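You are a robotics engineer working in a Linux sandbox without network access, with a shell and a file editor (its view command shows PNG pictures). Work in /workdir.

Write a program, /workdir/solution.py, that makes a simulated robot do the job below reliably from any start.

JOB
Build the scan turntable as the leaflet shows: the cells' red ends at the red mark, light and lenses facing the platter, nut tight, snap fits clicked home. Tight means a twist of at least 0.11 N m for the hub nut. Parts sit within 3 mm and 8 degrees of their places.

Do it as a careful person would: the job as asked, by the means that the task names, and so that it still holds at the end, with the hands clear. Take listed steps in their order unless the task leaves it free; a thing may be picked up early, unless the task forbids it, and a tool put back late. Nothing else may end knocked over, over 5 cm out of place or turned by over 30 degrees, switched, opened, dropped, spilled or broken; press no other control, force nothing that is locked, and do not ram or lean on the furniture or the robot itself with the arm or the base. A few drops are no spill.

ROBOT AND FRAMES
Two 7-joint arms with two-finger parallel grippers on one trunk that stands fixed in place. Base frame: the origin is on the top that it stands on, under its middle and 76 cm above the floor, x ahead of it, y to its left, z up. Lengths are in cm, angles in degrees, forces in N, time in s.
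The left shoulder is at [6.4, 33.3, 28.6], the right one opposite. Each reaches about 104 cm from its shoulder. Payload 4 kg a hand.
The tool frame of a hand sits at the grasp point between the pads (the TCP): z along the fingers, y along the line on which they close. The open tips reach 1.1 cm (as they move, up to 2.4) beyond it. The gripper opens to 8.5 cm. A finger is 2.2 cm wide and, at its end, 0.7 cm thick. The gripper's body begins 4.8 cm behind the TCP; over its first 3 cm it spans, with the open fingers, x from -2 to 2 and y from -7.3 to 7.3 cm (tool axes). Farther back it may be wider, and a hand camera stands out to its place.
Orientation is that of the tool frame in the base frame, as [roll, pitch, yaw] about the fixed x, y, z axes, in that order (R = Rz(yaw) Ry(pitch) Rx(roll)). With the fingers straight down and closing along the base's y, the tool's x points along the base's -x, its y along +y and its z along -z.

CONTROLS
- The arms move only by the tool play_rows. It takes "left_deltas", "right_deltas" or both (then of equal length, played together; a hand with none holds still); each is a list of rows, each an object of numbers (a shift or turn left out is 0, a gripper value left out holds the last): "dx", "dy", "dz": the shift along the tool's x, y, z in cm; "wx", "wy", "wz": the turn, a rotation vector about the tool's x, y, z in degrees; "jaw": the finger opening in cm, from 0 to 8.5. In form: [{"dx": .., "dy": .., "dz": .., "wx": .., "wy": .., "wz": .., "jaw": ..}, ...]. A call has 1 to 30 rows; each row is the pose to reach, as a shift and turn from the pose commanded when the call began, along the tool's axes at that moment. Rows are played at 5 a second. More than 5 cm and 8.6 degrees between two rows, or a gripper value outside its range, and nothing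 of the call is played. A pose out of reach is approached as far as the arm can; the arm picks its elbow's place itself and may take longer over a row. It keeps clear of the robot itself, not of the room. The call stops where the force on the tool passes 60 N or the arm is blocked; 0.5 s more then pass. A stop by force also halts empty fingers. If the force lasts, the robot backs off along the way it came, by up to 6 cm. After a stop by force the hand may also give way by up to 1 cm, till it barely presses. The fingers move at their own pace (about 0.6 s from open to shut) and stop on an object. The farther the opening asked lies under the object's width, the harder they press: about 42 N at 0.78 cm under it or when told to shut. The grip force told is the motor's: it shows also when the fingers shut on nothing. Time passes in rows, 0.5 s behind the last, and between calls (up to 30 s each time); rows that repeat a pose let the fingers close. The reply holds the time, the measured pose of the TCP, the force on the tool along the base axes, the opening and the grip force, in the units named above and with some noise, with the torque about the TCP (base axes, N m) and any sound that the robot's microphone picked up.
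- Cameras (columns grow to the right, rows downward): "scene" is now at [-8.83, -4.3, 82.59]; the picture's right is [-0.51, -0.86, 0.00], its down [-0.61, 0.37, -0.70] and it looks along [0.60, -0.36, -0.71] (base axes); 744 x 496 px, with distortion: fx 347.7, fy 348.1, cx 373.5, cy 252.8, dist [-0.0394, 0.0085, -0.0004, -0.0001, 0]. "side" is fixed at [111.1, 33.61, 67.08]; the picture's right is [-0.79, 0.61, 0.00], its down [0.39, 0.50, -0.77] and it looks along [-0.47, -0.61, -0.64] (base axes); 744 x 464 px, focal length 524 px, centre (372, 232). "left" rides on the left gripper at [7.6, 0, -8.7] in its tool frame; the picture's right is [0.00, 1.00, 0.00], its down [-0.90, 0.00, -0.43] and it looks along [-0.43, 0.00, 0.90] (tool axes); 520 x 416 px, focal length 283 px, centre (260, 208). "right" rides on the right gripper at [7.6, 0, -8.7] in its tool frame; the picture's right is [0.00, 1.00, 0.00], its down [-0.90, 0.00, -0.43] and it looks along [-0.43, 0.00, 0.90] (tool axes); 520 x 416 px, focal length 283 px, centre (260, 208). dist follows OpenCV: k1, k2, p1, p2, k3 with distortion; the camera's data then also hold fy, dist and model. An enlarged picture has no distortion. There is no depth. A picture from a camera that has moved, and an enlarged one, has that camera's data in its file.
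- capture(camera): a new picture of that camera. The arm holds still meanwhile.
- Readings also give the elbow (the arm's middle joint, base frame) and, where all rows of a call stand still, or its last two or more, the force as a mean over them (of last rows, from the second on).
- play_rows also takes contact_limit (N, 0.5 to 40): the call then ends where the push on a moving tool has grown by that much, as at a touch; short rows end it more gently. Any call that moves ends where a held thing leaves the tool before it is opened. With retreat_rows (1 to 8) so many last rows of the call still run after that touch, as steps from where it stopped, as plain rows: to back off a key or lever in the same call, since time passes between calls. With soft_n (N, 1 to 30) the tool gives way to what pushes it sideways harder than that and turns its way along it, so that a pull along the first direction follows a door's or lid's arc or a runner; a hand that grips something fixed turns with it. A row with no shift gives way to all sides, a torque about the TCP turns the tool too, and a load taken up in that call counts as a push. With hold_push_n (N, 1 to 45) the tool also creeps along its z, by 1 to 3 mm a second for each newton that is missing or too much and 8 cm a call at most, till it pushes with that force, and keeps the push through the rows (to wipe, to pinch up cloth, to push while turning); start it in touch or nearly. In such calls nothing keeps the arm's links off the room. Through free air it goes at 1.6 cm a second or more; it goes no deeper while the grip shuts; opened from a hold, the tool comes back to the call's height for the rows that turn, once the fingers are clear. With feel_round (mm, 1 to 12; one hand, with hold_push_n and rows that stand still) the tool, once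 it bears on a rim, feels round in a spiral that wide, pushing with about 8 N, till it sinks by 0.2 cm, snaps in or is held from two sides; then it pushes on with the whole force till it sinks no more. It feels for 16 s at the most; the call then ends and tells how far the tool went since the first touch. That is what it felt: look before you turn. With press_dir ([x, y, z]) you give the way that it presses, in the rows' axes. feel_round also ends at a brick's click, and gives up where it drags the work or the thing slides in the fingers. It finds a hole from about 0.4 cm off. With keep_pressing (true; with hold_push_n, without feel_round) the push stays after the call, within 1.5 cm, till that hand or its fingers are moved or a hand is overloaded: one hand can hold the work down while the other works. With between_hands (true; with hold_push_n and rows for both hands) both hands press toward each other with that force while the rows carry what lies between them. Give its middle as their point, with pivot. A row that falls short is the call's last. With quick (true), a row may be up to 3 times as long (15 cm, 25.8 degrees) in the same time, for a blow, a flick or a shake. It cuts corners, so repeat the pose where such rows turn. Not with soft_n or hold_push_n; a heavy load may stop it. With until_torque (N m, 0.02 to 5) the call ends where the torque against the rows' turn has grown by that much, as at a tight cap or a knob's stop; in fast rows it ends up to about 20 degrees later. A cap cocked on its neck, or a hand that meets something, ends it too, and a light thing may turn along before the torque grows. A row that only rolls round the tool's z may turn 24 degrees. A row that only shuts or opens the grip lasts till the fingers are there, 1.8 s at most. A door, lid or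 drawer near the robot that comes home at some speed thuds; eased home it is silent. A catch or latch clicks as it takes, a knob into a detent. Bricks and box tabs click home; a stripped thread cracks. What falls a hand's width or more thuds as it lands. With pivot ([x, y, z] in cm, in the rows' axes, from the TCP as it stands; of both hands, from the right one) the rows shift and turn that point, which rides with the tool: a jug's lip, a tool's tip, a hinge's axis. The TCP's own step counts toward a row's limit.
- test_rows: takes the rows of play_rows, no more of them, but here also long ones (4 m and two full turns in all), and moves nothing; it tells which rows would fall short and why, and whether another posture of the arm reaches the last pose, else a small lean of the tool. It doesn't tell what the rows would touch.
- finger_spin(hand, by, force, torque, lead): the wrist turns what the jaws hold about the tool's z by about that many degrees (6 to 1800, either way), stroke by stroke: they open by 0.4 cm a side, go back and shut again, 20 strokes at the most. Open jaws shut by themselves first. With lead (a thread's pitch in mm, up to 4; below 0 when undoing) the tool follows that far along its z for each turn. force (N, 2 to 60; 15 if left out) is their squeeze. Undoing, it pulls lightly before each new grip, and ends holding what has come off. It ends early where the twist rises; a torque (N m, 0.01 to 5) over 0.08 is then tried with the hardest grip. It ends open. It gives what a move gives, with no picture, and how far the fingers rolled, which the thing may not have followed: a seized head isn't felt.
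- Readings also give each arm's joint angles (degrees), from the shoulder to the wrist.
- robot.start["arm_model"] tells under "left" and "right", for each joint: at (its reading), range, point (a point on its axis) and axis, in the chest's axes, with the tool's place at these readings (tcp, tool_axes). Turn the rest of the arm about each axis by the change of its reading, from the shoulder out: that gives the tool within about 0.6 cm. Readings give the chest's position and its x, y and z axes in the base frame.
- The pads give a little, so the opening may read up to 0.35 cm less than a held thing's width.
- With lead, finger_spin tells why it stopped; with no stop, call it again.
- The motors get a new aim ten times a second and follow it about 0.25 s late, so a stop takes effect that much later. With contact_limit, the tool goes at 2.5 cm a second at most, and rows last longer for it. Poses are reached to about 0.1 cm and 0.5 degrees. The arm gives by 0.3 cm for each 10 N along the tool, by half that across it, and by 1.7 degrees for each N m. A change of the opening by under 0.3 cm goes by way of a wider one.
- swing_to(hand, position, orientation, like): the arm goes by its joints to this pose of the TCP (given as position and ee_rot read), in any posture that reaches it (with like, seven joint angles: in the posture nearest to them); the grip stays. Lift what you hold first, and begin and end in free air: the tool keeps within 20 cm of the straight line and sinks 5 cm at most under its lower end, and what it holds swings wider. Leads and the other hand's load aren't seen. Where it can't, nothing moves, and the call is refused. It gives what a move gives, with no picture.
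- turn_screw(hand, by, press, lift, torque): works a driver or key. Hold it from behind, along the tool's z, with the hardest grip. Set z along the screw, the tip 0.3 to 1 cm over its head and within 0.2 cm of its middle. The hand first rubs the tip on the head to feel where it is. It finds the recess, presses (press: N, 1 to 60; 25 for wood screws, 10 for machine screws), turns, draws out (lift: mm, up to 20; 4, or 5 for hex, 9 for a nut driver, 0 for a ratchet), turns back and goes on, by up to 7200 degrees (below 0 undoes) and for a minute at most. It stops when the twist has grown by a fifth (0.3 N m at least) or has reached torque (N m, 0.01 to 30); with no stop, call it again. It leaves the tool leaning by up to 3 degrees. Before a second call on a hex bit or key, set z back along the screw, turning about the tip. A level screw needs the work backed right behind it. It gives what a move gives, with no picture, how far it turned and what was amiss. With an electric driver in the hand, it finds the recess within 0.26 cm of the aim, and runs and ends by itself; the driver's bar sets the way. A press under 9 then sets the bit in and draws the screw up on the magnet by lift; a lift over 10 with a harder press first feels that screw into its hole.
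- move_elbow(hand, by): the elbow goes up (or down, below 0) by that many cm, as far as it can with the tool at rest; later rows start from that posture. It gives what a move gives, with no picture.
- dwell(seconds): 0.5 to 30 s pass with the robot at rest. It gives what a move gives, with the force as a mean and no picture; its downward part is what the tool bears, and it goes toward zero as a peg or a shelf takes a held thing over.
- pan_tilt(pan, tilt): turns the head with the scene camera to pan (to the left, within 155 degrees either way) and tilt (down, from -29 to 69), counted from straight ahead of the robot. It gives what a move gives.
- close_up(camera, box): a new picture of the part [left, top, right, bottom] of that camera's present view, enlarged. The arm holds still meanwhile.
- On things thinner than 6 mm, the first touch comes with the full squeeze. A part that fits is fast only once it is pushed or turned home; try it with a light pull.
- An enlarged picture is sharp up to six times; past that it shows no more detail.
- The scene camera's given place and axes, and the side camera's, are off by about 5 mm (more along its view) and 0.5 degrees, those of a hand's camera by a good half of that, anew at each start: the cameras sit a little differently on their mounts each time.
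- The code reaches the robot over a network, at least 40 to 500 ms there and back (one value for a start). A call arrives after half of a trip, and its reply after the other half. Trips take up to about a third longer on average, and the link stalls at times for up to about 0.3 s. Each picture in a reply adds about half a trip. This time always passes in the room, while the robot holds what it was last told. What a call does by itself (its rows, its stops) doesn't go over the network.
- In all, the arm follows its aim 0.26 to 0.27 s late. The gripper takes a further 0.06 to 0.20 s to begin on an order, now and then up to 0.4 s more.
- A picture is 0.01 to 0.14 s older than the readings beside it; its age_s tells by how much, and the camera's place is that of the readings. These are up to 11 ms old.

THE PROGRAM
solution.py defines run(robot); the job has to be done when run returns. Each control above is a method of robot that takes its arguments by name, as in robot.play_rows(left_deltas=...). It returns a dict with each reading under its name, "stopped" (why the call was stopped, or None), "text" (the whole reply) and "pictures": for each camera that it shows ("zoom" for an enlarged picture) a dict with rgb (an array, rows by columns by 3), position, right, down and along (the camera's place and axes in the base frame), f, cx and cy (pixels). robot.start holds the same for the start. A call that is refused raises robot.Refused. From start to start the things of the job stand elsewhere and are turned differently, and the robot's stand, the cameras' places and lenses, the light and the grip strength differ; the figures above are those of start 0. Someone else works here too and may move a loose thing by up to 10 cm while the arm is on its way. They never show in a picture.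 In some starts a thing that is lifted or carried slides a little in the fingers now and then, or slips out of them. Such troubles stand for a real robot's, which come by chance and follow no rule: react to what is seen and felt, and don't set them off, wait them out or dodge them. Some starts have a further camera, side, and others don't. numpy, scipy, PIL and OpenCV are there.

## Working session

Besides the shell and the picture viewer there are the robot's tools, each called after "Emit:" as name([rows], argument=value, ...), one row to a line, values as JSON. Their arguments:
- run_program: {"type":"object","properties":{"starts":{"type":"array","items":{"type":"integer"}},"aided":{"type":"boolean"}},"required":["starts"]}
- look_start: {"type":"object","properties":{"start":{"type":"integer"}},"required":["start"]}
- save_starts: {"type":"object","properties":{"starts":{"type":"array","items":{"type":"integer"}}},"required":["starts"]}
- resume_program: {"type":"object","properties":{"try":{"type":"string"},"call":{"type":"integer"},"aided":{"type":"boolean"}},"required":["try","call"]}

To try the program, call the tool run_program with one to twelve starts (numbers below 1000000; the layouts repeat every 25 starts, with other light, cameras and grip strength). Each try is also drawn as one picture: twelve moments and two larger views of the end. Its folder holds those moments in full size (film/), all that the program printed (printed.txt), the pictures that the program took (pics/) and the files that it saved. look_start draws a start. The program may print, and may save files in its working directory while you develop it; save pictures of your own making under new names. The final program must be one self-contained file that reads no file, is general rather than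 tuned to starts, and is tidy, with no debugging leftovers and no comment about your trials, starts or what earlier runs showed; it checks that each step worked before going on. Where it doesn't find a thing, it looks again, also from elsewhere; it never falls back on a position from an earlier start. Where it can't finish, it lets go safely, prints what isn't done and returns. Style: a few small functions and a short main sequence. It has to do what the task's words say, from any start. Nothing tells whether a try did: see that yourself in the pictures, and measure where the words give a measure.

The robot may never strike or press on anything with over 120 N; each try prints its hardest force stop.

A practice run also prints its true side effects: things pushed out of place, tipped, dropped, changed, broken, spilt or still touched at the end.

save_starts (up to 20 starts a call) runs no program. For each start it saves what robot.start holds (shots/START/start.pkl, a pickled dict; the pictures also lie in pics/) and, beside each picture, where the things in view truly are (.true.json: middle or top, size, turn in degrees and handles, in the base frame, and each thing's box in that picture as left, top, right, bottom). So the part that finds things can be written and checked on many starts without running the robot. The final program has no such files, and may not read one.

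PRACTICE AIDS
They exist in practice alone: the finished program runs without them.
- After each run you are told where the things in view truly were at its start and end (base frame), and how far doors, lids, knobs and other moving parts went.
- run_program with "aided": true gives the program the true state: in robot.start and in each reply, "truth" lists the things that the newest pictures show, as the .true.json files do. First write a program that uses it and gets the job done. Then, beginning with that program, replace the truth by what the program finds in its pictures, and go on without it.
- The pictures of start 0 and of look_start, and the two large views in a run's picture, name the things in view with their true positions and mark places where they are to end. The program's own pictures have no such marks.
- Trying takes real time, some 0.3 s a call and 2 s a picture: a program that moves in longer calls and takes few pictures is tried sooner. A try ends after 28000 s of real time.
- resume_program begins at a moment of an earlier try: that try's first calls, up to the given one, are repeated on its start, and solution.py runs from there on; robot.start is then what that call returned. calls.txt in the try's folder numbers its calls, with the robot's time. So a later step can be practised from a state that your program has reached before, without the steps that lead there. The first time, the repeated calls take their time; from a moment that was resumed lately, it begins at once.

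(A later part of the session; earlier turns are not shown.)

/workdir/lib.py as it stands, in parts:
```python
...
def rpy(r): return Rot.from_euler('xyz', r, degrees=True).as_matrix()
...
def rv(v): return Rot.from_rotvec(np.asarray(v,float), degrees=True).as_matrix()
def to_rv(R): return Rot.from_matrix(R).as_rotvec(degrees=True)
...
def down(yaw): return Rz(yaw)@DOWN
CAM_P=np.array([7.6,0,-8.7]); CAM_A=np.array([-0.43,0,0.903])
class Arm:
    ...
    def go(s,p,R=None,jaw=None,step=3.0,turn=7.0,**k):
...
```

View /workdir/pics/side0.png

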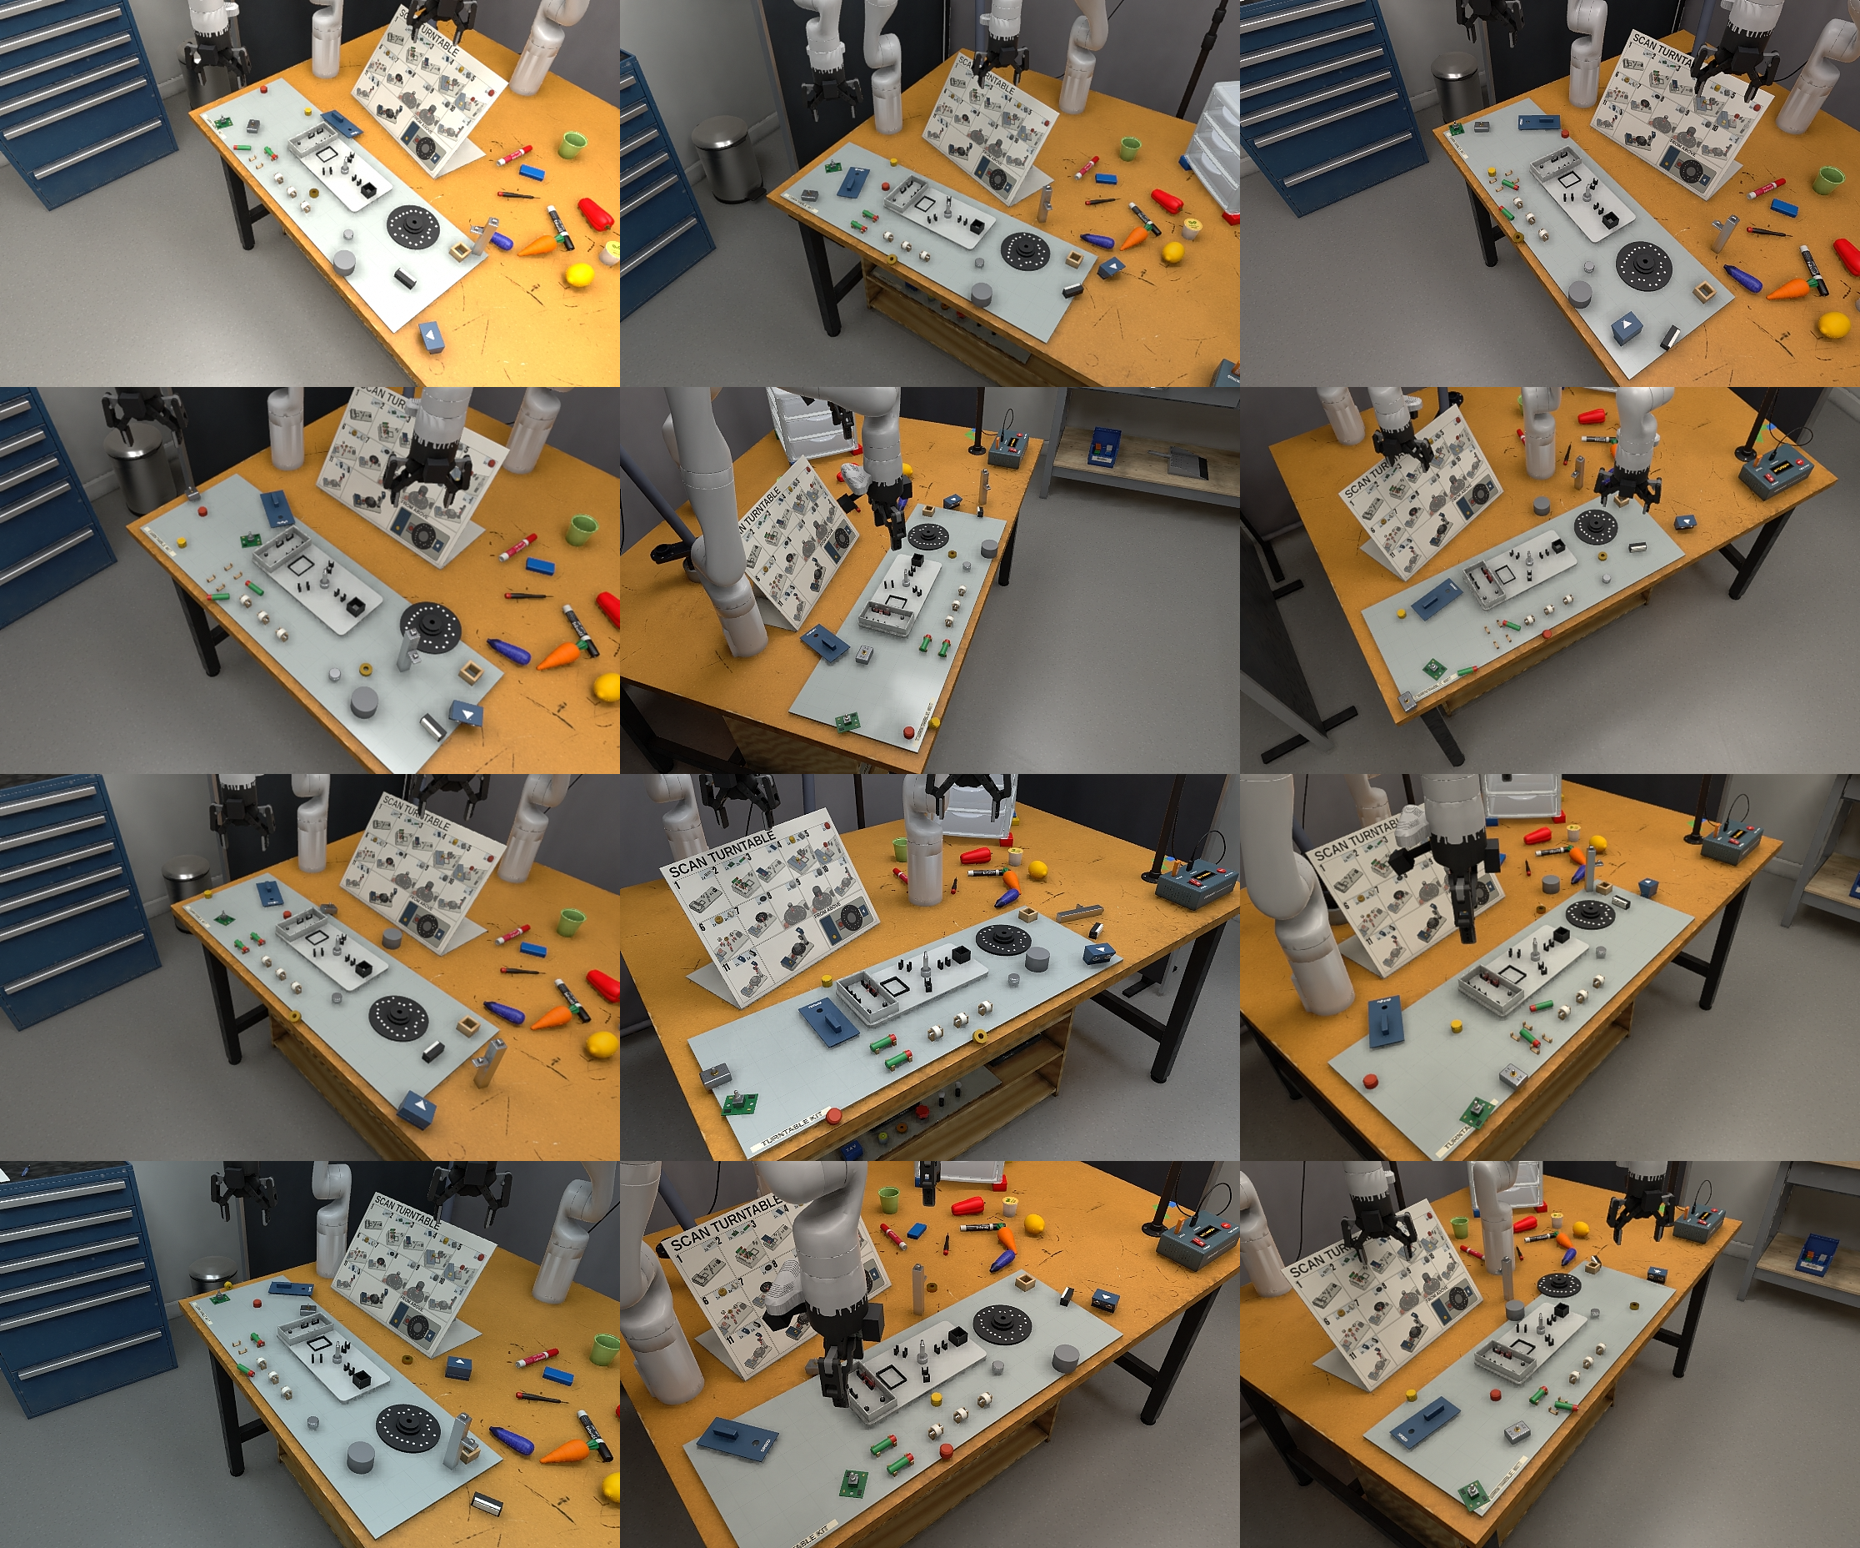

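```bash
cd /workdir; cat >> lib.py <<'E'
def project(pic,P):
    d=np.asarray(P,float)-pic['position']
    z=d@pic['along']
    return np.stack([pic['cx']+pic['f']*(d@pic['right'])/z,pic['cy']+pic['f']*(d@pic['down'])/z],-1)
def view_pose(target,yaw,elev,dist,lead=14):
    """camera sees target from direction yaw (looking toward yaw), elevation; target lies lead deg above the optical axis"""
    R=down(yaw)@rv([0,-((90-elev)-(25.5-lead)),0])
    a=np.array([np.cos(np.radians(yaw))*np.cos(np.radians(elev)),np.sin(np.radians(yaw))*np.cos(np.radians(elev)),-np.sin(np.radians(elev))])
    cam=np.asarray(target)-a*dist
    return cam-R@CAM_P,R
def zoom(A,target,half):
    cam=A.p+A.R@CAM_P
    pic=dict(position=cam,right=A.R@[0,1,0],down=A.R@[-.903,0,-.43],along=A.R@[-.43,0,.903],f=283,cx=260,cy=208)
    u,v=project(pic,target); h=283*half/((target-cam)@pic['along'])
    b=[max(0,u-h),max(0,v-h*.8),min(520,u+h),min(416,v+h*.8)]
    r=A.robot.close_up(camera=A.hand,box=[int(round(x)) for x in b])
    z=r['pictures']['zoom']; z['tcp']=A.p; z['R']=A.R; z['hand']=A.hand; z['reply']={k:v for k,v in r.items() if k!='pictures'}
    return z
def goyaw(A,p,R):
    """move, unwinding the wrist through yaw 170"""
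    def yaw(R): return (np.degrees(np.arctan2(-R[0,1],R[1,1]))+10)%360-10
    y0,y1=yaw(A.R),yaw(R)
    if abs(y0-y1)>120: A.go((A.p+p)/2,down((y0+y1)/2))
    return A.go(p,R)
E
cat > solution.py <<'E'
import sys; sys.path.insert(0,'/workdir')
from lib import *
from PIL import Image
def run(robot):
    L=Arm(robot,'left'); A=Arm(robot,'right')
    L.go([45,30,40])
    c=np.array([50,-25,2.]); ex=np.array([.7071,.7071,0])
    out=[]
    for yaw,el in [(45,90),(135,90),(225,90),(315,90),(225,55),(135,55),(45,55)]:
        p,R=view_pose(c,yaw,el,30)
        r=goyaw(A,p,R); print(yaw,el,np.round(p,2),A.p,np.round(to_rv(A.R.T@R),2),r['right_joint angles'],r['stopped'])
        A.go(p,R); print('   ',A.p,np.round(to_rv(A.R.T@R),2))
        out.append(zoom(A,c,18))
        for k in (-9,0,9): out.append(zoom(A,c+k*ex,8))
    pickle.dump(out,open('base.pkl','wb'))
    print(out[0]['reply'])
E
```

```text
(no output)
```

Emit:
run_program(starts=[1])

```text
start 1: the program ran to its end; ended at 33 s after 43 calls; force stops 0; side effects: none; picture: runs/008_start1/film.png
truly, at the start (base frame, cm): control card middle [37.9, -60.4, 2.6], turned 121.0 degrees; support roller middle [58.0, -39.6, 2.1], turned 45.0 degrees; support roller middle [62.2, -35.4, 2.1], turned 45.0 degrees; support roller middle [66.5, -31.1, 2.1], turned 45.0 degrees; thrust bush middle [61.4, -29.6, 1.4], turned 144.0 degrees; dotted platter middle [68.3, -4.0, 2.0], turned 22.0 degrees; gear motor middle [39.0, -50.8, 2.4], turned -91.0 degrees; drive wheel middle [21.1, -51.4, 1.8], turned 24.0 degrees; battery cell middle [47.9, -52.1, 1.6], turned -85.0 degrees; battery cell middle [49.2, -43.5, 1.9], turned 45.0 degrees; battery cover middle [33.4, -24.8, 1.9], turned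 138.0 degrees; speed knob middle [30.0, -35.6, 1.8], turned 69.0 degrees; hub nut middle [73.5, -19.6, 1.9], turned -63.0 degrees; prop stage middle [81.7, -19.9, 2.6], turned 156.0 degrees; camera mast middle [73.1, 9.6, 7.6], turned 76.0 degrees; fill light middle [83.3, -6.0, 1.9], turned -37.0 degrees
truly, at the end (base frame, cm): control card middle [37.9, -60.4, 2.6], turned 121.0 degrees; support roller middle [58.0, -39.6, 2.1], turned 45.0 degrees; support roller middle [62.2, -35.4, 2.1], turned 45.0 degrees; support roller middle [66.5, -31.1, 2.1], turned 45.0 degrees; thrust bush middle [61.4, -29.6, 1.4], turned 144.0 degrees; dotted platter middle [68.3, -4.0, 2.0], turned 22.0 degrees; gear motor middle [39.0, -50.8, 2.4], turned -91.0 degrees; drive wheel middle [21.1, -51.4, 1.8], turned 24.0 degrees; battery cell middle [47.9, -52.1, 1.6], turned -85.0 degrees; battery cell middle [49.2, -43.5, 1.9], turned 45.0 degrees; battery cover middle [33.4, -24.8, 1.9], turned 138.0 degrees; speed knob middle [30.0, -35.6, 1.8], turned 69.0 degrees; hub nut middle [73.5, -19.6, 1.9], turned -63.0 degrees; prop stage middle [81.7, -19.9, 2.6], turned 156.0 degrees; camera mast middle [73.1, 9.6, 7.6], turned 76.0 degrees; fill light middle [83.3, -6.0, 1.9], turned -37.0 degrees
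45 90 [ 54.04 -20.96  21.96] [ 54.15 -20.9   22.  ] [-0.2  0.1 -0. ] [31.6, 37.9, 26.5, 72.6, -9.1, 81.9, -141.8] None
    [ 54.01 -21.    21.9 ] [ 0.28 -0.1   0.1 ]
135 90 [ 45.96 -20.96  21.96] [ 45.84 -21.02  22.  ] [ 0.04 -0.    0.29] [30.9, 16.9, 8.2, 104.8, 10.3, 54.6, -73.6] None
    [ 45.95 -20.95  21.92] [ 0.16  0.   -0.29]
225 90 [ 45.96 -29.04  21.96] [ 46.14 -28.99  22.02] [ 0.14 -0.2   0.29] [-7.7, 13.2, -8.4, 110.3, -8.3, 48.4, 50.0] None
    [ 45.95 -28.95  21.89] [-0.04 -0.   -0.29]
315 90 [ 54.04 -29.04  21.96] [ 53.91 -29.25  22.07] [-0.14  0.2   0.2 ] [-15.4, 35.8, -25.9, 77.5, 6.2, 76.8, 126.4] None
    [ 53.96 -28.91  21.92] [ 0.36 -0.1  -0.29]
225 55 [ 54.79 -20.21  21.63] [ 54.87 -20.19  21.61] [0.1 0.1 0. ] [21.5, 47.2, 2.6, 56.0, 8.2, 98.1, 25.3] None
    [ 54.81 -20.18  21.54] [0.08 0.   0.18]
135 55 [ 54.79 -29.79  21.63] [ 54.79 -29.78  21.64] [-0.26  0.4  -0.37] [2.1, 42.1, 15.8, 67.2, -23.6, 92.6, -30.5] None
    [ 54.75 -29.9   21.62] [ 0.14 -0.3   0.09]
45 55 [ 45.21 -29.79  21.63] [ 45.24 -29.79  21.68] [ 0.  -0.2  0. ] [17.1, 9.7, 31.7, 121.1, -37.1, 44.1, -95.7] None
    [ 45.14 -29.81  21.54] [0.3 0.2 0. ]
{'stopped': None, 'text': '1.49 times; it has an f, cx and cy of its own', '1.49 times; it has an f, cx and cy of its own': ''}
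```

```bash
cd /workdir; cat > mos.py <<'E'
import numpy as np, cv2
from PIL import Image
def mosaic(ims,cols,path,scale=1.0,labels=None):
    ims=[np.ascontiguousarray(i[...,:3] if i.ndim==3 else np.dstack([i]*3)) for i in ims]
    if scale!=1: ims=[cv2.resize(i,None,fx=scale,fy=scale,interpolation=cv2.INTER_AREA if scale<1 else cv2.INTER_CUBIC) for i in ims]
    h=max(i.shape[0] for i in ims); w=max(i.shape[1] for i in ims)
    rows=(len(ims)+cols-1)//cols
    M=np.zeros((rows*h,cols*w,3),np.uint8)
    for k,i in enumerate(ims):
        y,x=k//cols*h,k%cols*w
        M[y:y+i.shape[0],x:x+i.shape[1]]=i
        if labels: cv2.putText(M,str(labels[k]),(x+3,y+14),cv2.FONT_HERSHEY_SIMPLEX,.45,(255,0,255),1,cv2.LINE_AA)
    Image.fromarray(M).save(path)
E
python3 -c "
from mos import *; import pickle
o=pickle.load(open('runs/008_start1/base.pkl','rb'))
mosaic([o[i]['rgb'] for i in (4,5,6,7,9,17,21,22,25)],3,'pics/m.png')
print({k:v for k,v in o[5].items() if k!='rgb'})
"
```

```text
{'position': array([ 49.92, -25.11,  31.87]), 'right': array([-7.105e-01, -7.037e-01, -2.000e-04]), 'down': array([-0.6827,  0.6894,  0.242 ]), 'along': array([-0.1701,  0.1721, -0.9702]), 'f': 943.4, 'cx': -30.0, 'cy': 444.7, 'age_s': 0.095, 'tcp': array([ 45.95, -20.95,  21.92]), 'R': array([[ 0.68927385, -0.71104315,  0.13899356],
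       [-0.69652996, -0.7031463 , -0.14293806],
       [ 0.19936793,  0.00171029, -0.97992321]]), 'hand': 'right', 'reply': {'stopped': None, 'text': '3.33 times; it has an f, cx and cy of its own', '3.33 times; it has an f, cx and cy of its own': ''}}
```

View /workdir/pics/m.png

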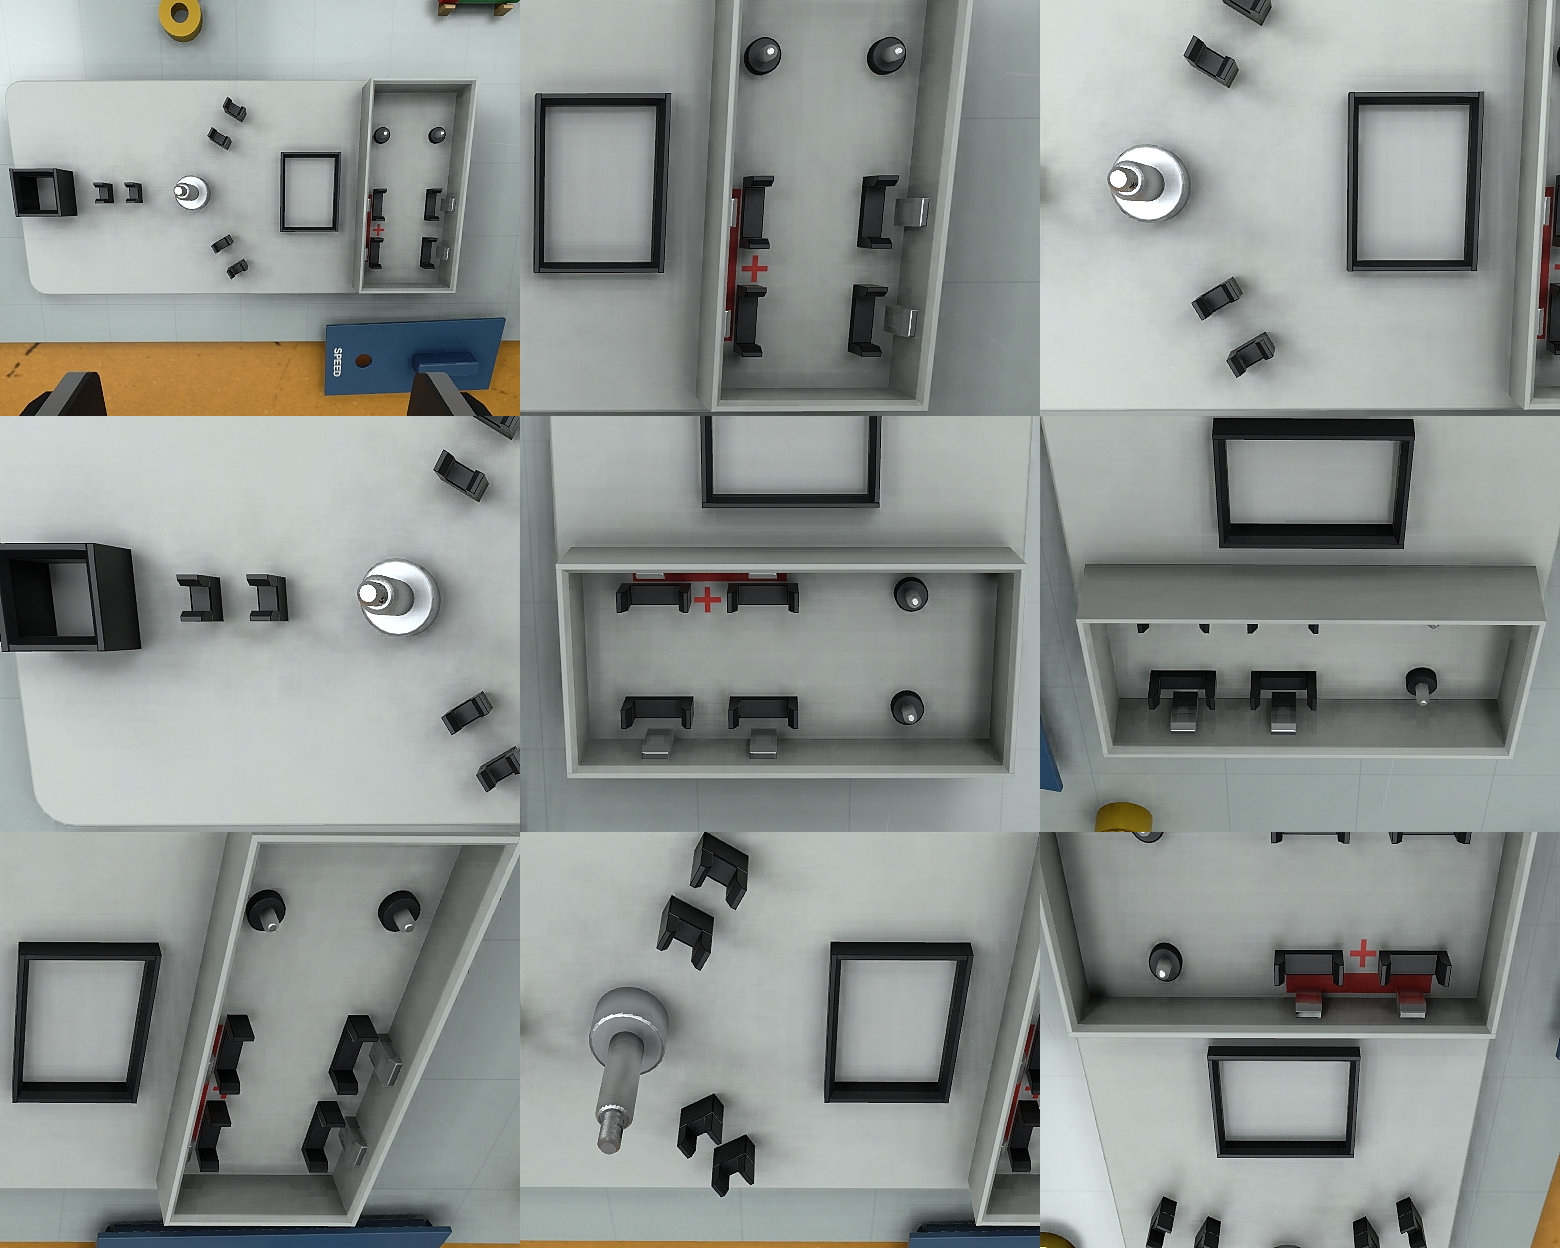

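```bash
cd /workdir; python3 -c "
from lib import *
np.set_printoptions(precision=3,suppress=True,linewidth=200)
o=pickle.load(open('runs/008_start1/base.pkl','rb'))
for z in o[::4]:
    C=np.c_[z['right'],z['down'],z['along']]
    print(z['R'].T@(z['position']-z['tcp']), (z['R'].T@C).T.ravel())
for s in range(8):
  d=pickle.load(open(f'shots/{s}/start.pkl','rb'))
  for h in ('left','right'):
    z=d['pictures'][h]; R=rpy(d[h+'_ee_rot']); C=np.c_[z['right'],z['down'],z['along']]
    print(s,h,R.T@(z['position']-d[h+'_position']), (R.T@C).T.ravel(), np.array(d['arm_model'][h]['tcp'])+d['chest position']-d[h+'_position'])
"
cat > solution.py <<'E'
import sys; sys.path.insert(0,'/workdir')
from lib import *
from PIL import Image
def run(robot):
    L=Arm(robot,'left'); A=Arm(robot,'right')
    L.go([45,30,40])
    T={}
    for t in robot.start['truth']: T.setdefault(t['name'],[]).append(t)
    out={}
    groups=[([33,-52,2],['control card','gear motor','drive wheel','speed knob','battery cover']),([56,-40,2],['battery cell','support roller','thrust bush'])]
    for c,names in groups:
      for yaw,el in [(135,90),(225,50),(135,45),(45,55)]:
        p,R=view_pose(np.array(c),yaw,el,28)
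        r=goyaw(A,p,R); A.go(p,R)
        for n in names:
            for t in T[n][:2]:
                try: out.setdefault(n,[]).append(zoom(A,np.array(t['centre']),max(t['size'])*.55+1.5))
                except Exception as e: print(n,e)
    pickle.dump(out,open('parts.pkl','wb'))
E
```

```text
[ 7.753  0.02  -8.617] [ 0.001  1.     0.    -0.902  0.001 -0.431 -0.432 -0.     0.902]
[ 7.618  0.119 -8.604] [ 0.     1.     0.002 -0.902  0.001 -0.431 -0.431 -0.002  0.902]
[ 7.472 -0.016 -8.634] [ 0.002  1.     0.002 -0.904  0.002 -0.428 -0.428 -0.001  0.904]
[ 7.653 -0.133 -8.628] [ 0.001  1.    -0.002 -0.903 -0.    -0.43  -0.43   0.002  0.903]
[ 7.565 -0.035 -8.6  ] [ 0.     1.     0.    -0.903  0.    -0.429 -0.429  0.     0.903]
[ 7.592  0.111 -8.618] [ 0.003  1.     0.001 -0.902  0.003 -0.431 -0.431  0.     0.902]
[ 7.763  0.017 -8.704] [ 0.001  1.    -0.001 -0.902  0.    -0.432 -0.432  0.001  0.902]
0 left [ 7.56  0.03 -8.74] [-0.001  1.     0.001 -0.903 -0.    -0.43  -0.43  -0.001  0.903] [0.02 0.   0.01]
0 right [ 7.655  0.11  -8.613] [-0.001  1.     0.001 -0.903 -0.    -0.429 -0.429 -0.001  0.903] [ 0.03  0.01 -0.02]
1 left [ 7.64  0.06 -8.72] [ 0.001  1.    -0.002 -0.902  0.    -0.431 -0.431  0.002  0.902] [0.02 0.01 0.02]
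1 right [ 7.74 -0.08 -8.66] [ 0.001  1.    -0.002 -0.902  0.    -0.431 -0.431  0.002  0.902] [0.02 0.01 0.01]
2 left [ 7.6  -0.02 -8.73] [ 0.     1.     0.001 -0.903  0.001 -0.429 -0.429 -0.001  0.903] [ 0.02  0.02 -0.01]
2 right [ 7.545  0.095 -8.623] [ 0.001  1.    -0.    -0.904  0.001 -0.428 -0.428  0.     0.904] [ 0.02  0.02 -0.02]
3 left [ 7.695  0.005 -8.697] [ 0.     1.    -0.    -0.902 -0.    -0.432 -0.432  0.     0.902] [0.   0.01 0.03]
3 right [ 7.63 -0.11 -8.64] [-0.     1.    -0.001 -0.902 -0.001 -0.431 -0.431  0.     0.902] [0.01 0.   0.01]
4 left [ 7.64  0.08 -8.72] [-0.     1.     0.001 -0.902  0.    -0.431 -0.431 -0.001  0.902] [-0.01  0.02  0.  ]
4 right [ 7.74 -0.01 -8.66] [-0.     1.     0.001 -0.902  0.    -0.431 -0.431 -0.001  0.902] [0.   0.   0.02]
5 left [ 7.665  0.075 -8.737] [-0.     1.     0.001 -0.903 -0.    -0.43  -0.43  -0.001  0.903] [0.01 0.01 0.02]
5 right [ 7.78 -0.04 -8.62] [-0.001  1.     0.002 -0.903 -0.001 -0.43  -0.43  -0.002  0.903] [-0.01  0.02  0.  ]
6 left [ 7.62 -0.08 -8.73] [ 0.001  1.    -0.    -0.902  0.001 -0.431 -0.431  0.001  0.902] [0.01 0.02 0.03]
6 right [ 7.5   0.01 -8.61] [ 0.001  1.    -0.    -0.902  0.001 -0.431 -0.431  0.001  0.902] [0.01 0.03 0.01]
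7 left [ 7.55  -0.035 -8.72 ] [ 0.002  1.     0.    -0.904  0.002 -0.428 -0.428  0.     0.904] [-0.01 -0.01  0.  ]
7 right [ 7.595  0.1   -8.633] [ 0.002  1.     0.001 -0.904  0.002 -0.428 -0.428 -0.     0.904] [ 0.02 -0.01 -0.01]
```

Emit:
run_program(starts=[2], aided=true)

```text
start 2: the program ran to its end; ended at 48 s after 59 calls; force stops 0; side effects: none; picture: runs/009_start2/film.png
truly, at the start (base frame, cm): control card middle [25.5, -52.8, 2.6], turned 95.0 degrees; support roller middle [58.0, -39.6, 2.1], turned 45.0 degrees; support roller middle [62.2, -35.4, 2.1], turned 45.0 degrees; support roller middle [66.5, -31.1, 2.1], turned 45.0 degrees; thrust bush middle [65.3, -39.5, 1.1], turned 179.0 degrees; dotted platter middle [68.9, -4.6, 2.0], turned 45.0 degrees; gear motor middle [37.9, -60.1, 2.4], turned 162.0 degrees; drive wheel middle [37.8, -37.9, 1.8], turned 67.0 degrees; battery cell middle [52.7, -47.1, 1.9], turned 45.0 degrees; battery cell middle [49.2, -43.5, 1.9], turned 45.0 degrees; battery cover middle [34.1, -47.1, 2.2], turned -113.0 degrees; speed knob middle [27.3, -34.1, 1.8], turned -167.0 degrees; hub nut middle [71.3, -17.7, 1.9], turned -7.0 degrees; prop stage middle [81.5, -19.8, 2.6], turned 66.0 degrees; camera mast middle [59.3, 3.7, 6.7], turned -179.0 degrees; fill light middle [83.8, 2.7, 1.9], turned 9.0 degrees
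truly, at the end (base frame, cm): control card middle [25.5, -52.8, 2.6], turned 95.0 degrees; support roller middle [58.0, -39.6, 2.1], turned 45.0 degrees; support roller middle [62.2, -35.4, 2.1], turned 45.0 degrees; support roller middle [66.5, -31.1, 2.1], turned 45.0 degrees; thrust bush middle [65.3, -39.5, 1.1], turned 179.0 degrees; dotted platter middle [68.9, -4.6, 2.0], turned 45.0 degrees; gear motor middle [37.9, -60.1, 2.4], turned 162.0 degrees; drive wheel middle [37.8, -37.9, 1.8], turned 67.0 degrees; battery cell middle [52.7, -47.1, 1.9], turned 45.0 degrees; battery cell middle [49.2, -43.5, 1.9], turned 45.0 degrees; battery cover middle [34.1, -47.1, 2.2], turned -113.0 degrees; speed knob middle [27.3, -34.1, 1.8], turned -167.0 degrees; hub nut middle [71.3, -17.7, 1.9], turned -7.0 degrees; prop stage middle [81.5, -19.8, 2.6], turned 66.0 degrees; camera mast middle [59.3, 3.7, 6.7], turned -179.0 degrees; fill light middle [83.8, 2.7, 1.9], turned 9.0 degrees
drive wheel -8 is not a number from 0 to 416
```

```bash
cd /workdir; python3 -c "
from mos import *; import pickle
o=pickle.load(open('runs/009_start2/parts.pkl','rb'))
print({k:len(v) for k,v in o.items()})
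mosaic([z['rgb'] for n in ['control card','battery cover','gear motor'] for z in o[n]],4,'pics/m.png',.9)
mosaic([z['rgb'] for n in ['battery cell','support roller'] for z in o[n][::2]]+[z['rgb'] for n in ['thrust bush','speed knob','drive wheel'] for z in o[n]],4,'pics/m2.png',.7)
"
```

```text
{'control card': 4, 'gear motor': 4, 'drive wheel': 3, 'speed knob': 4, 'battery cover': 4, 'battery cell': 8, 'support roller': 8, 'thrust bush': 4}
```

View /workdir/pics/m.png

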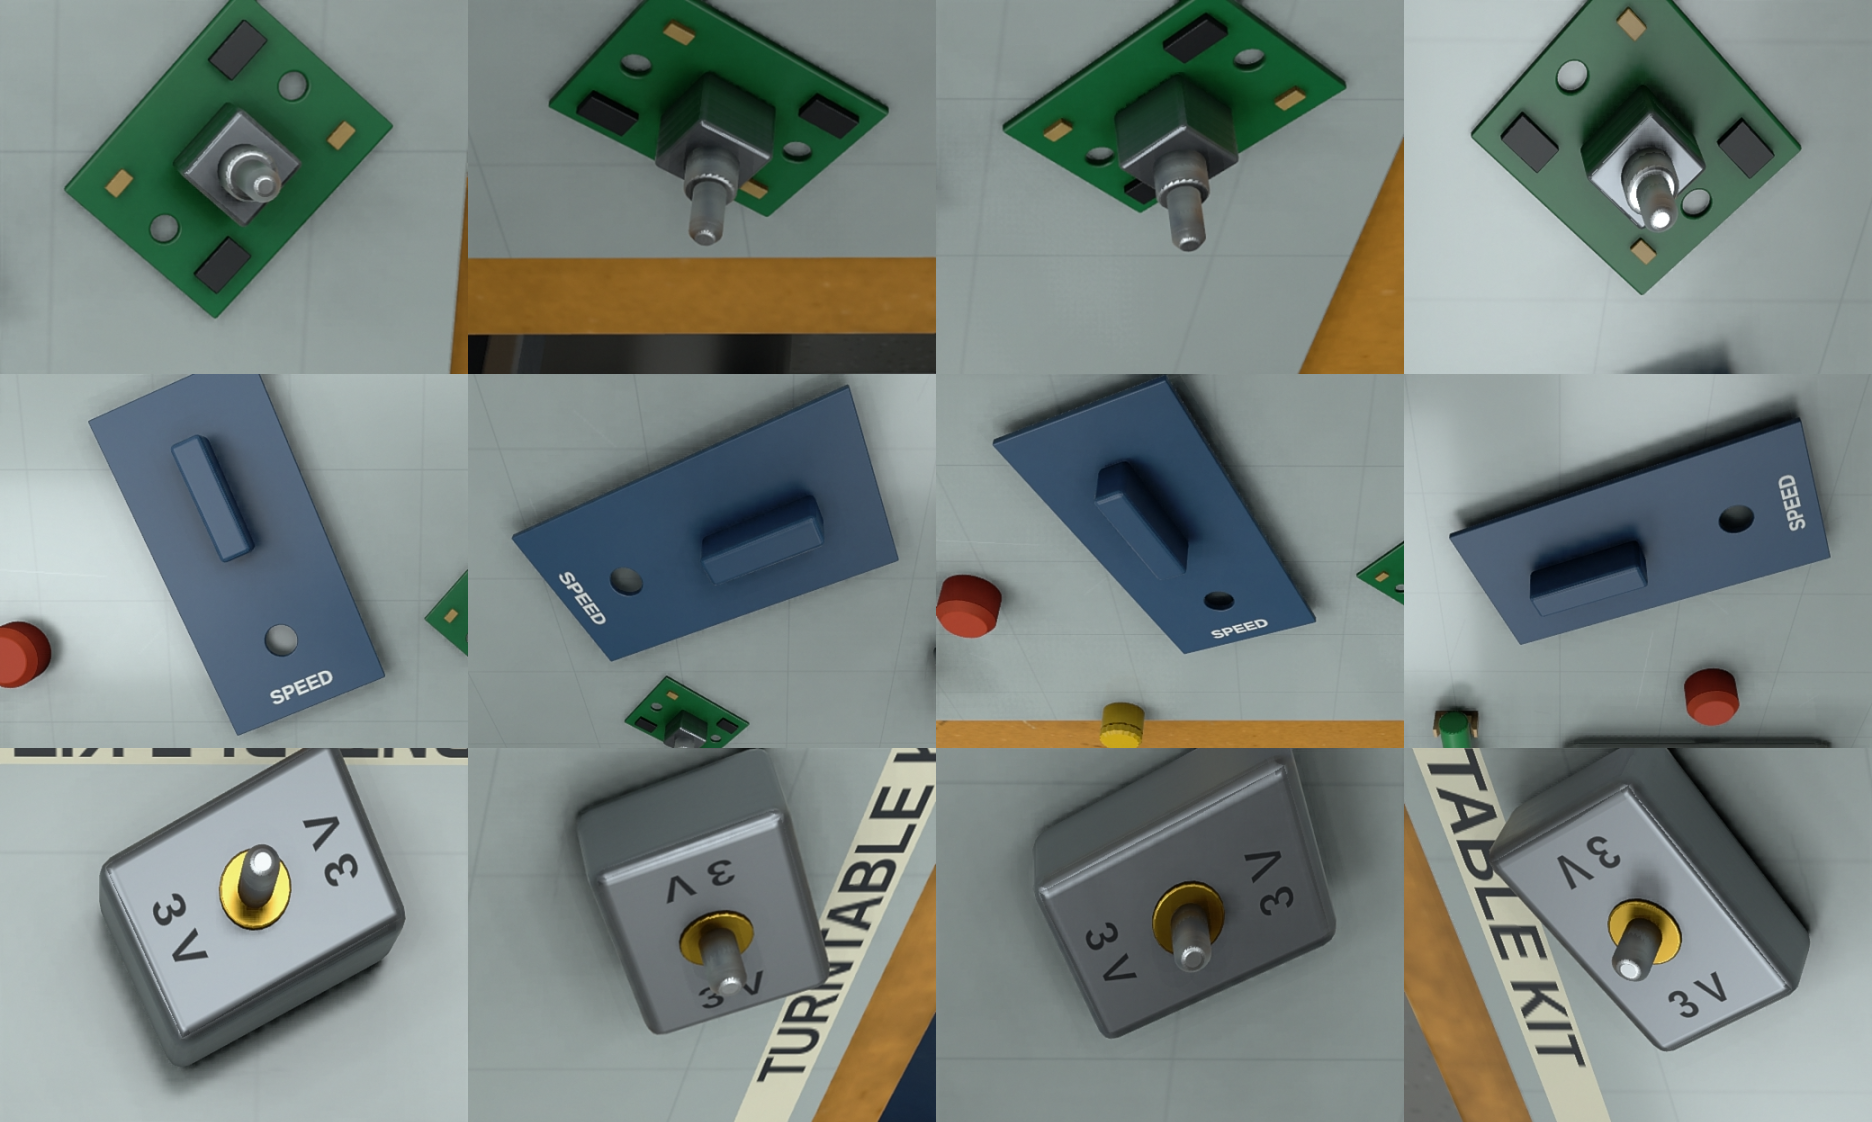

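View /workdir/pics/m2.png

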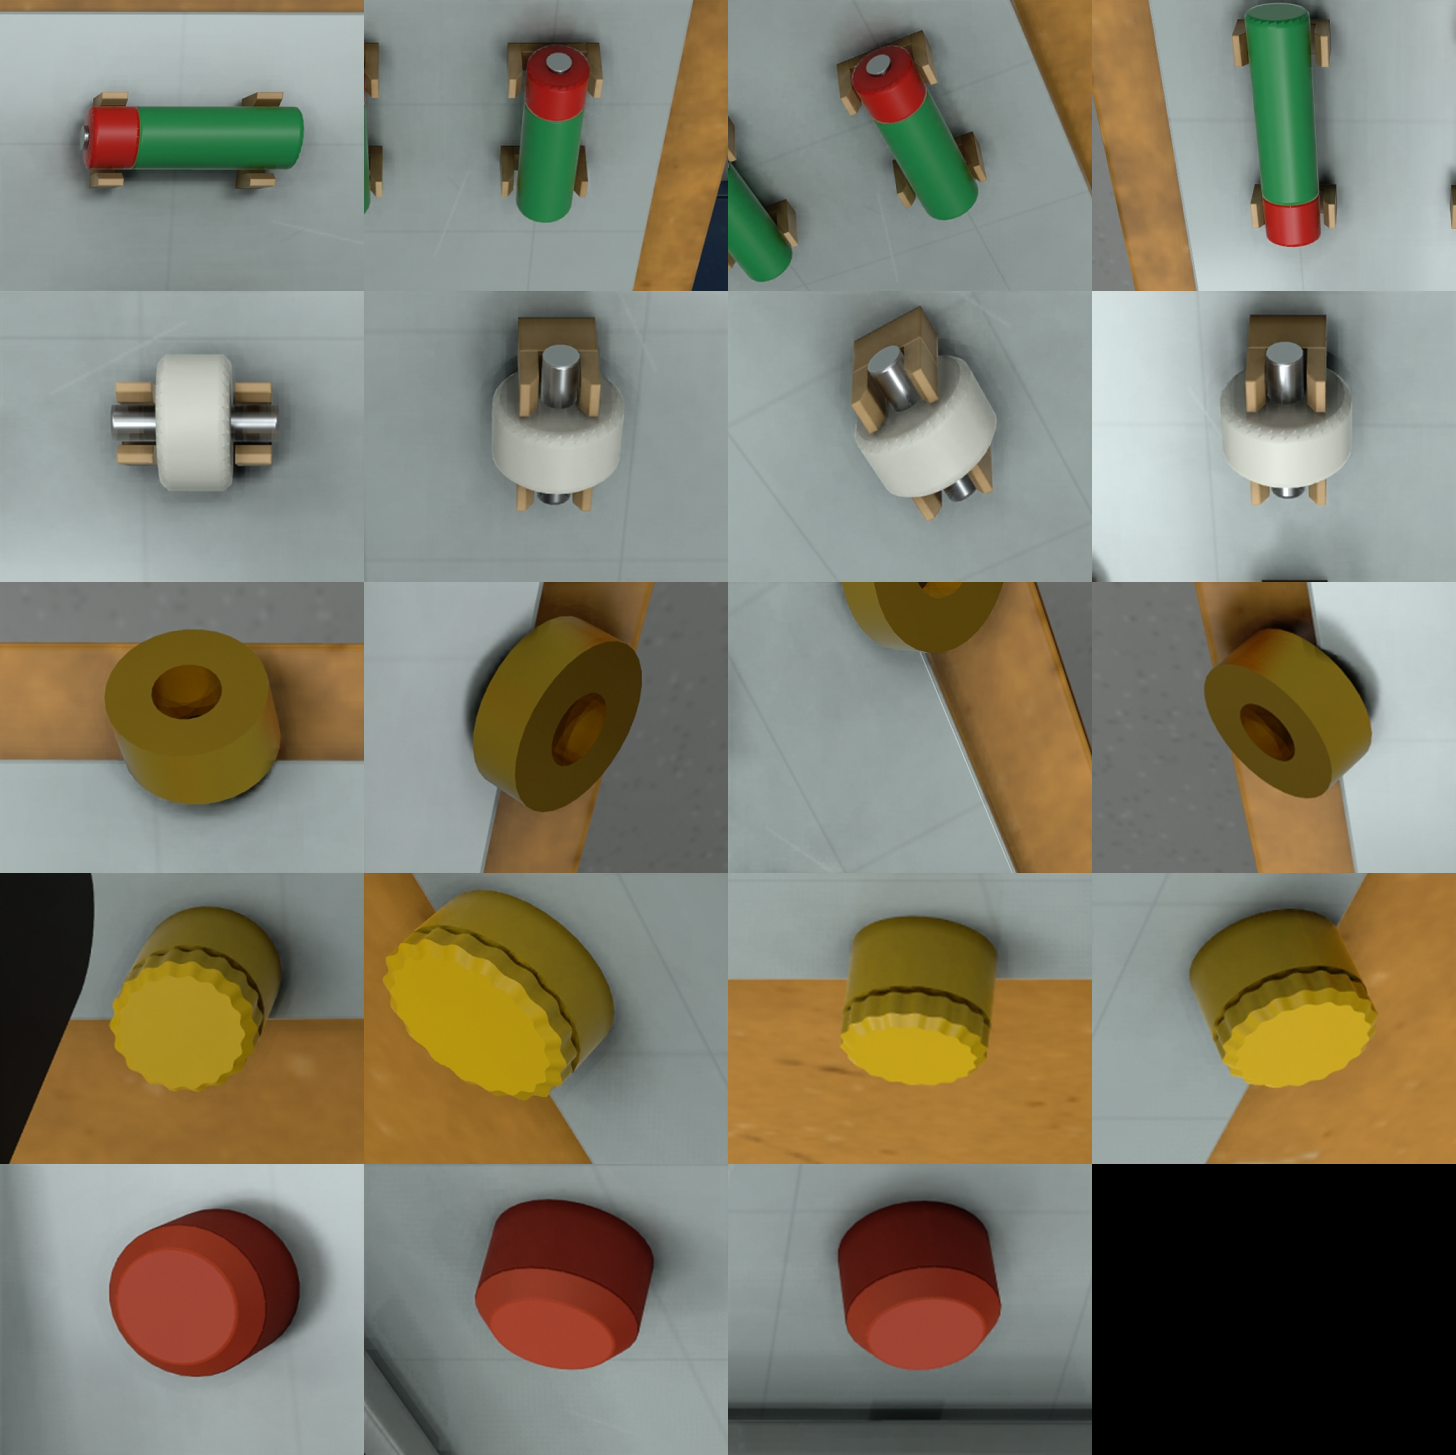

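```bash
cd /workdir; cat > solution.py <<'E'
import sys; sys.path.insert(0,'/workdir')
from lib import *
from PIL import Image
def run(robot):
    L=Arm(robot,'left'); A=Arm(robot,'right')
    L.go([40,40,40])
    T={}
    for t in robot.start['truth']: T.setdefault(t['name'],[]).append(t)
    s=robot.start['pictures']['side']
    u,v=(1111-620)*1.2,266*1.2
    d=s['along']+s['right']*(u-s['cx'])/s['f']+s['down']*(v-s['cy'])/s['f']
    c=s['position']+d*(2-s['position'][2])/d[2]; print('camera',c)
    T['camera']=[dict(centre=c,size=[7])]
    out={}
    for yaw,el,c,dist in [(45,70,[72,-8,2],32),(0,40,[75,0,4],36),(60,35,[72,0,4],36),(110,45,[68,0,4],34)]:
        p,R=view_pose(np.array(c),yaw,el,dist)
        A.go([A.p[0],A.p[1],32])
        goyaw(A,p+[0,0,5],R); r=A.go(p,R); print(p,A.p,r['stopped'])
        robot.capture(camera='right')
        for n in ['dotted platter','hub nut','prop stage','camera mast','fill light','camera']:
            for t in T[n][:2]:
                try: out.setdefault(n,[]).append(zoom(A,np.array(t['centre']),max(t['size'])*.6+1.5))
                except Exception as e: print(n,e)
    for n in ['camera mast','fill light','camera']:
        u,v=project(s,T[n][0]['centre'])
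        out[n].append(robot.close_up(camera='side',box=[u-62,v-39,u+62,v+39])['pictures']['zoom'])
    pickle.dump(out,open('parts.pkl','wb'))
E
```

```text
(no output)
```

Emit:
run_program(starts=[2], aided=true)

```text
start 2: the program ran to its end; ended at 33 s after 44 calls; force stops 0; side effects: none; picture: runs/010_start2/film.png
truly, at the start (base frame, cm): control card middle [25.5, -52.8, 2.6], turned 95.0 degrees; support roller middle [58.0, -39.6, 2.1], turned 45.0 degrees; support roller middle [62.2, -35.4, 2.1], turned 45.0 degrees; support roller middle [66.5, -31.1, 2.1], turned 45.0 degrees; thrust bush middle [65.3, -39.5, 1.1], turned 179.0 degrees; dotted platter middle [68.9, -4.6, 2.0], turned 45.0 degrees; gear motor middle [37.9, -60.1, 2.4], turned 162.0 degrees; drive wheel middle [37.8, -37.9, 1.8], turned 67.0 degrees; battery cell middle [52.7, -47.1, 1.9], turned 45.0 degrees; battery cell middle [49.2, -43.5, 1.9], turned 45.0 degrees; battery cover middle [34.1, -47.1, 2.2], turned -113.0 degrees; speed knob middle [27.3, -34.1, 1.8], turned -167.0 degrees; hub nut middle [71.3, -17.7, 1.9], turned -7.0 degrees; prop stage middle [81.5, -19.8, 2.6], turned 66.0 degrees; camera mast middle [59.3, 3.7, 6.7], turned -179.0 degrees; fill light middle [83.8, 2.7, 1.9], turned 9.0 degrees
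truly, at the end (base frame, cm): control card middle [25.5, -52.8, 2.6], turned 95.0 degrees; support roller middle [58.0, -39.6, 2.1], turned 45.0 degrees; support roller middle [62.2, -35.4, 2.1], turned 45.0 degrees; support roller middle [66.5, -31.1, 2.1], turned 45.0 degrees; thrust bush middle [65.3, -39.5, 1.1], turned 179.0 degrees; dotted platter middle [68.9, -4.6, 2.0], turned 45.0 degrees; gear motor middle [37.9, -60.1, 2.4], turned 162.0 degrees; drive wheel middle [37.8, -37.9, 1.8], turned 67.0 degrees; battery cell middle [52.7, -47.1, 1.9], turned 45.0 degrees; battery cell middle [49.2, -43.5, 1.9], turned 45.0 degrees; battery cover middle [34.1, -47.1, 2.2], turned -113.0 degrees; speed knob middle [27.3, -34.1, 1.8], turned -167.0 degrees; hub nut middle [71.3, -17.7, 1.9], turned -7.0 degrees; prop stage middle [81.5, -19.8, 2.6], turned 66.0 degrees; camera mast middle [59.3, 3.7, 6.7], turned -179.0 degrees; fill light middle [83.8, 2.7, 1.9], turned 9.0 degrees
camera [78.7618199  15.69310404  2.        ]
[70.48524848 -9.51475152 24.58907738] [70.5  -9.51 24.61] None
[58.78609938  0.         25.06277422] [ 5.865e+01 -4.000e-02  2.524e+01] None
[ 63.00602822 -15.57801609  23.56948946] [ 63.13 -15.82  23.47] None
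[ 72.41282821 -12.12414587  24.981545  ] [ 70.96 -12.52  29.31] None
hub nut -83 is not a number from 0 to 416
prop stage -164 is not a number from 0 to 416
```

```bash
cd /workdir; python3 -c "
from mos import *; import pickle
o=pickle.load(open('runs/010_start2/parts.pkl','rb'))
print({k:len(v) for k,v in o.items()})
mosaic([z['rgb'][:416,-520:] if z['rgb'].shape[1]==520 else z['rgb'][24:440,112:632] for n in o for z in o[n]],5,'pics/m.png',.75)
"
```

```text
{'dotted platter': 4, 'hub nut': 3, 'prop stage': 3, 'camera mast': 5, 'fill light': 5, 'camera': 5}
```

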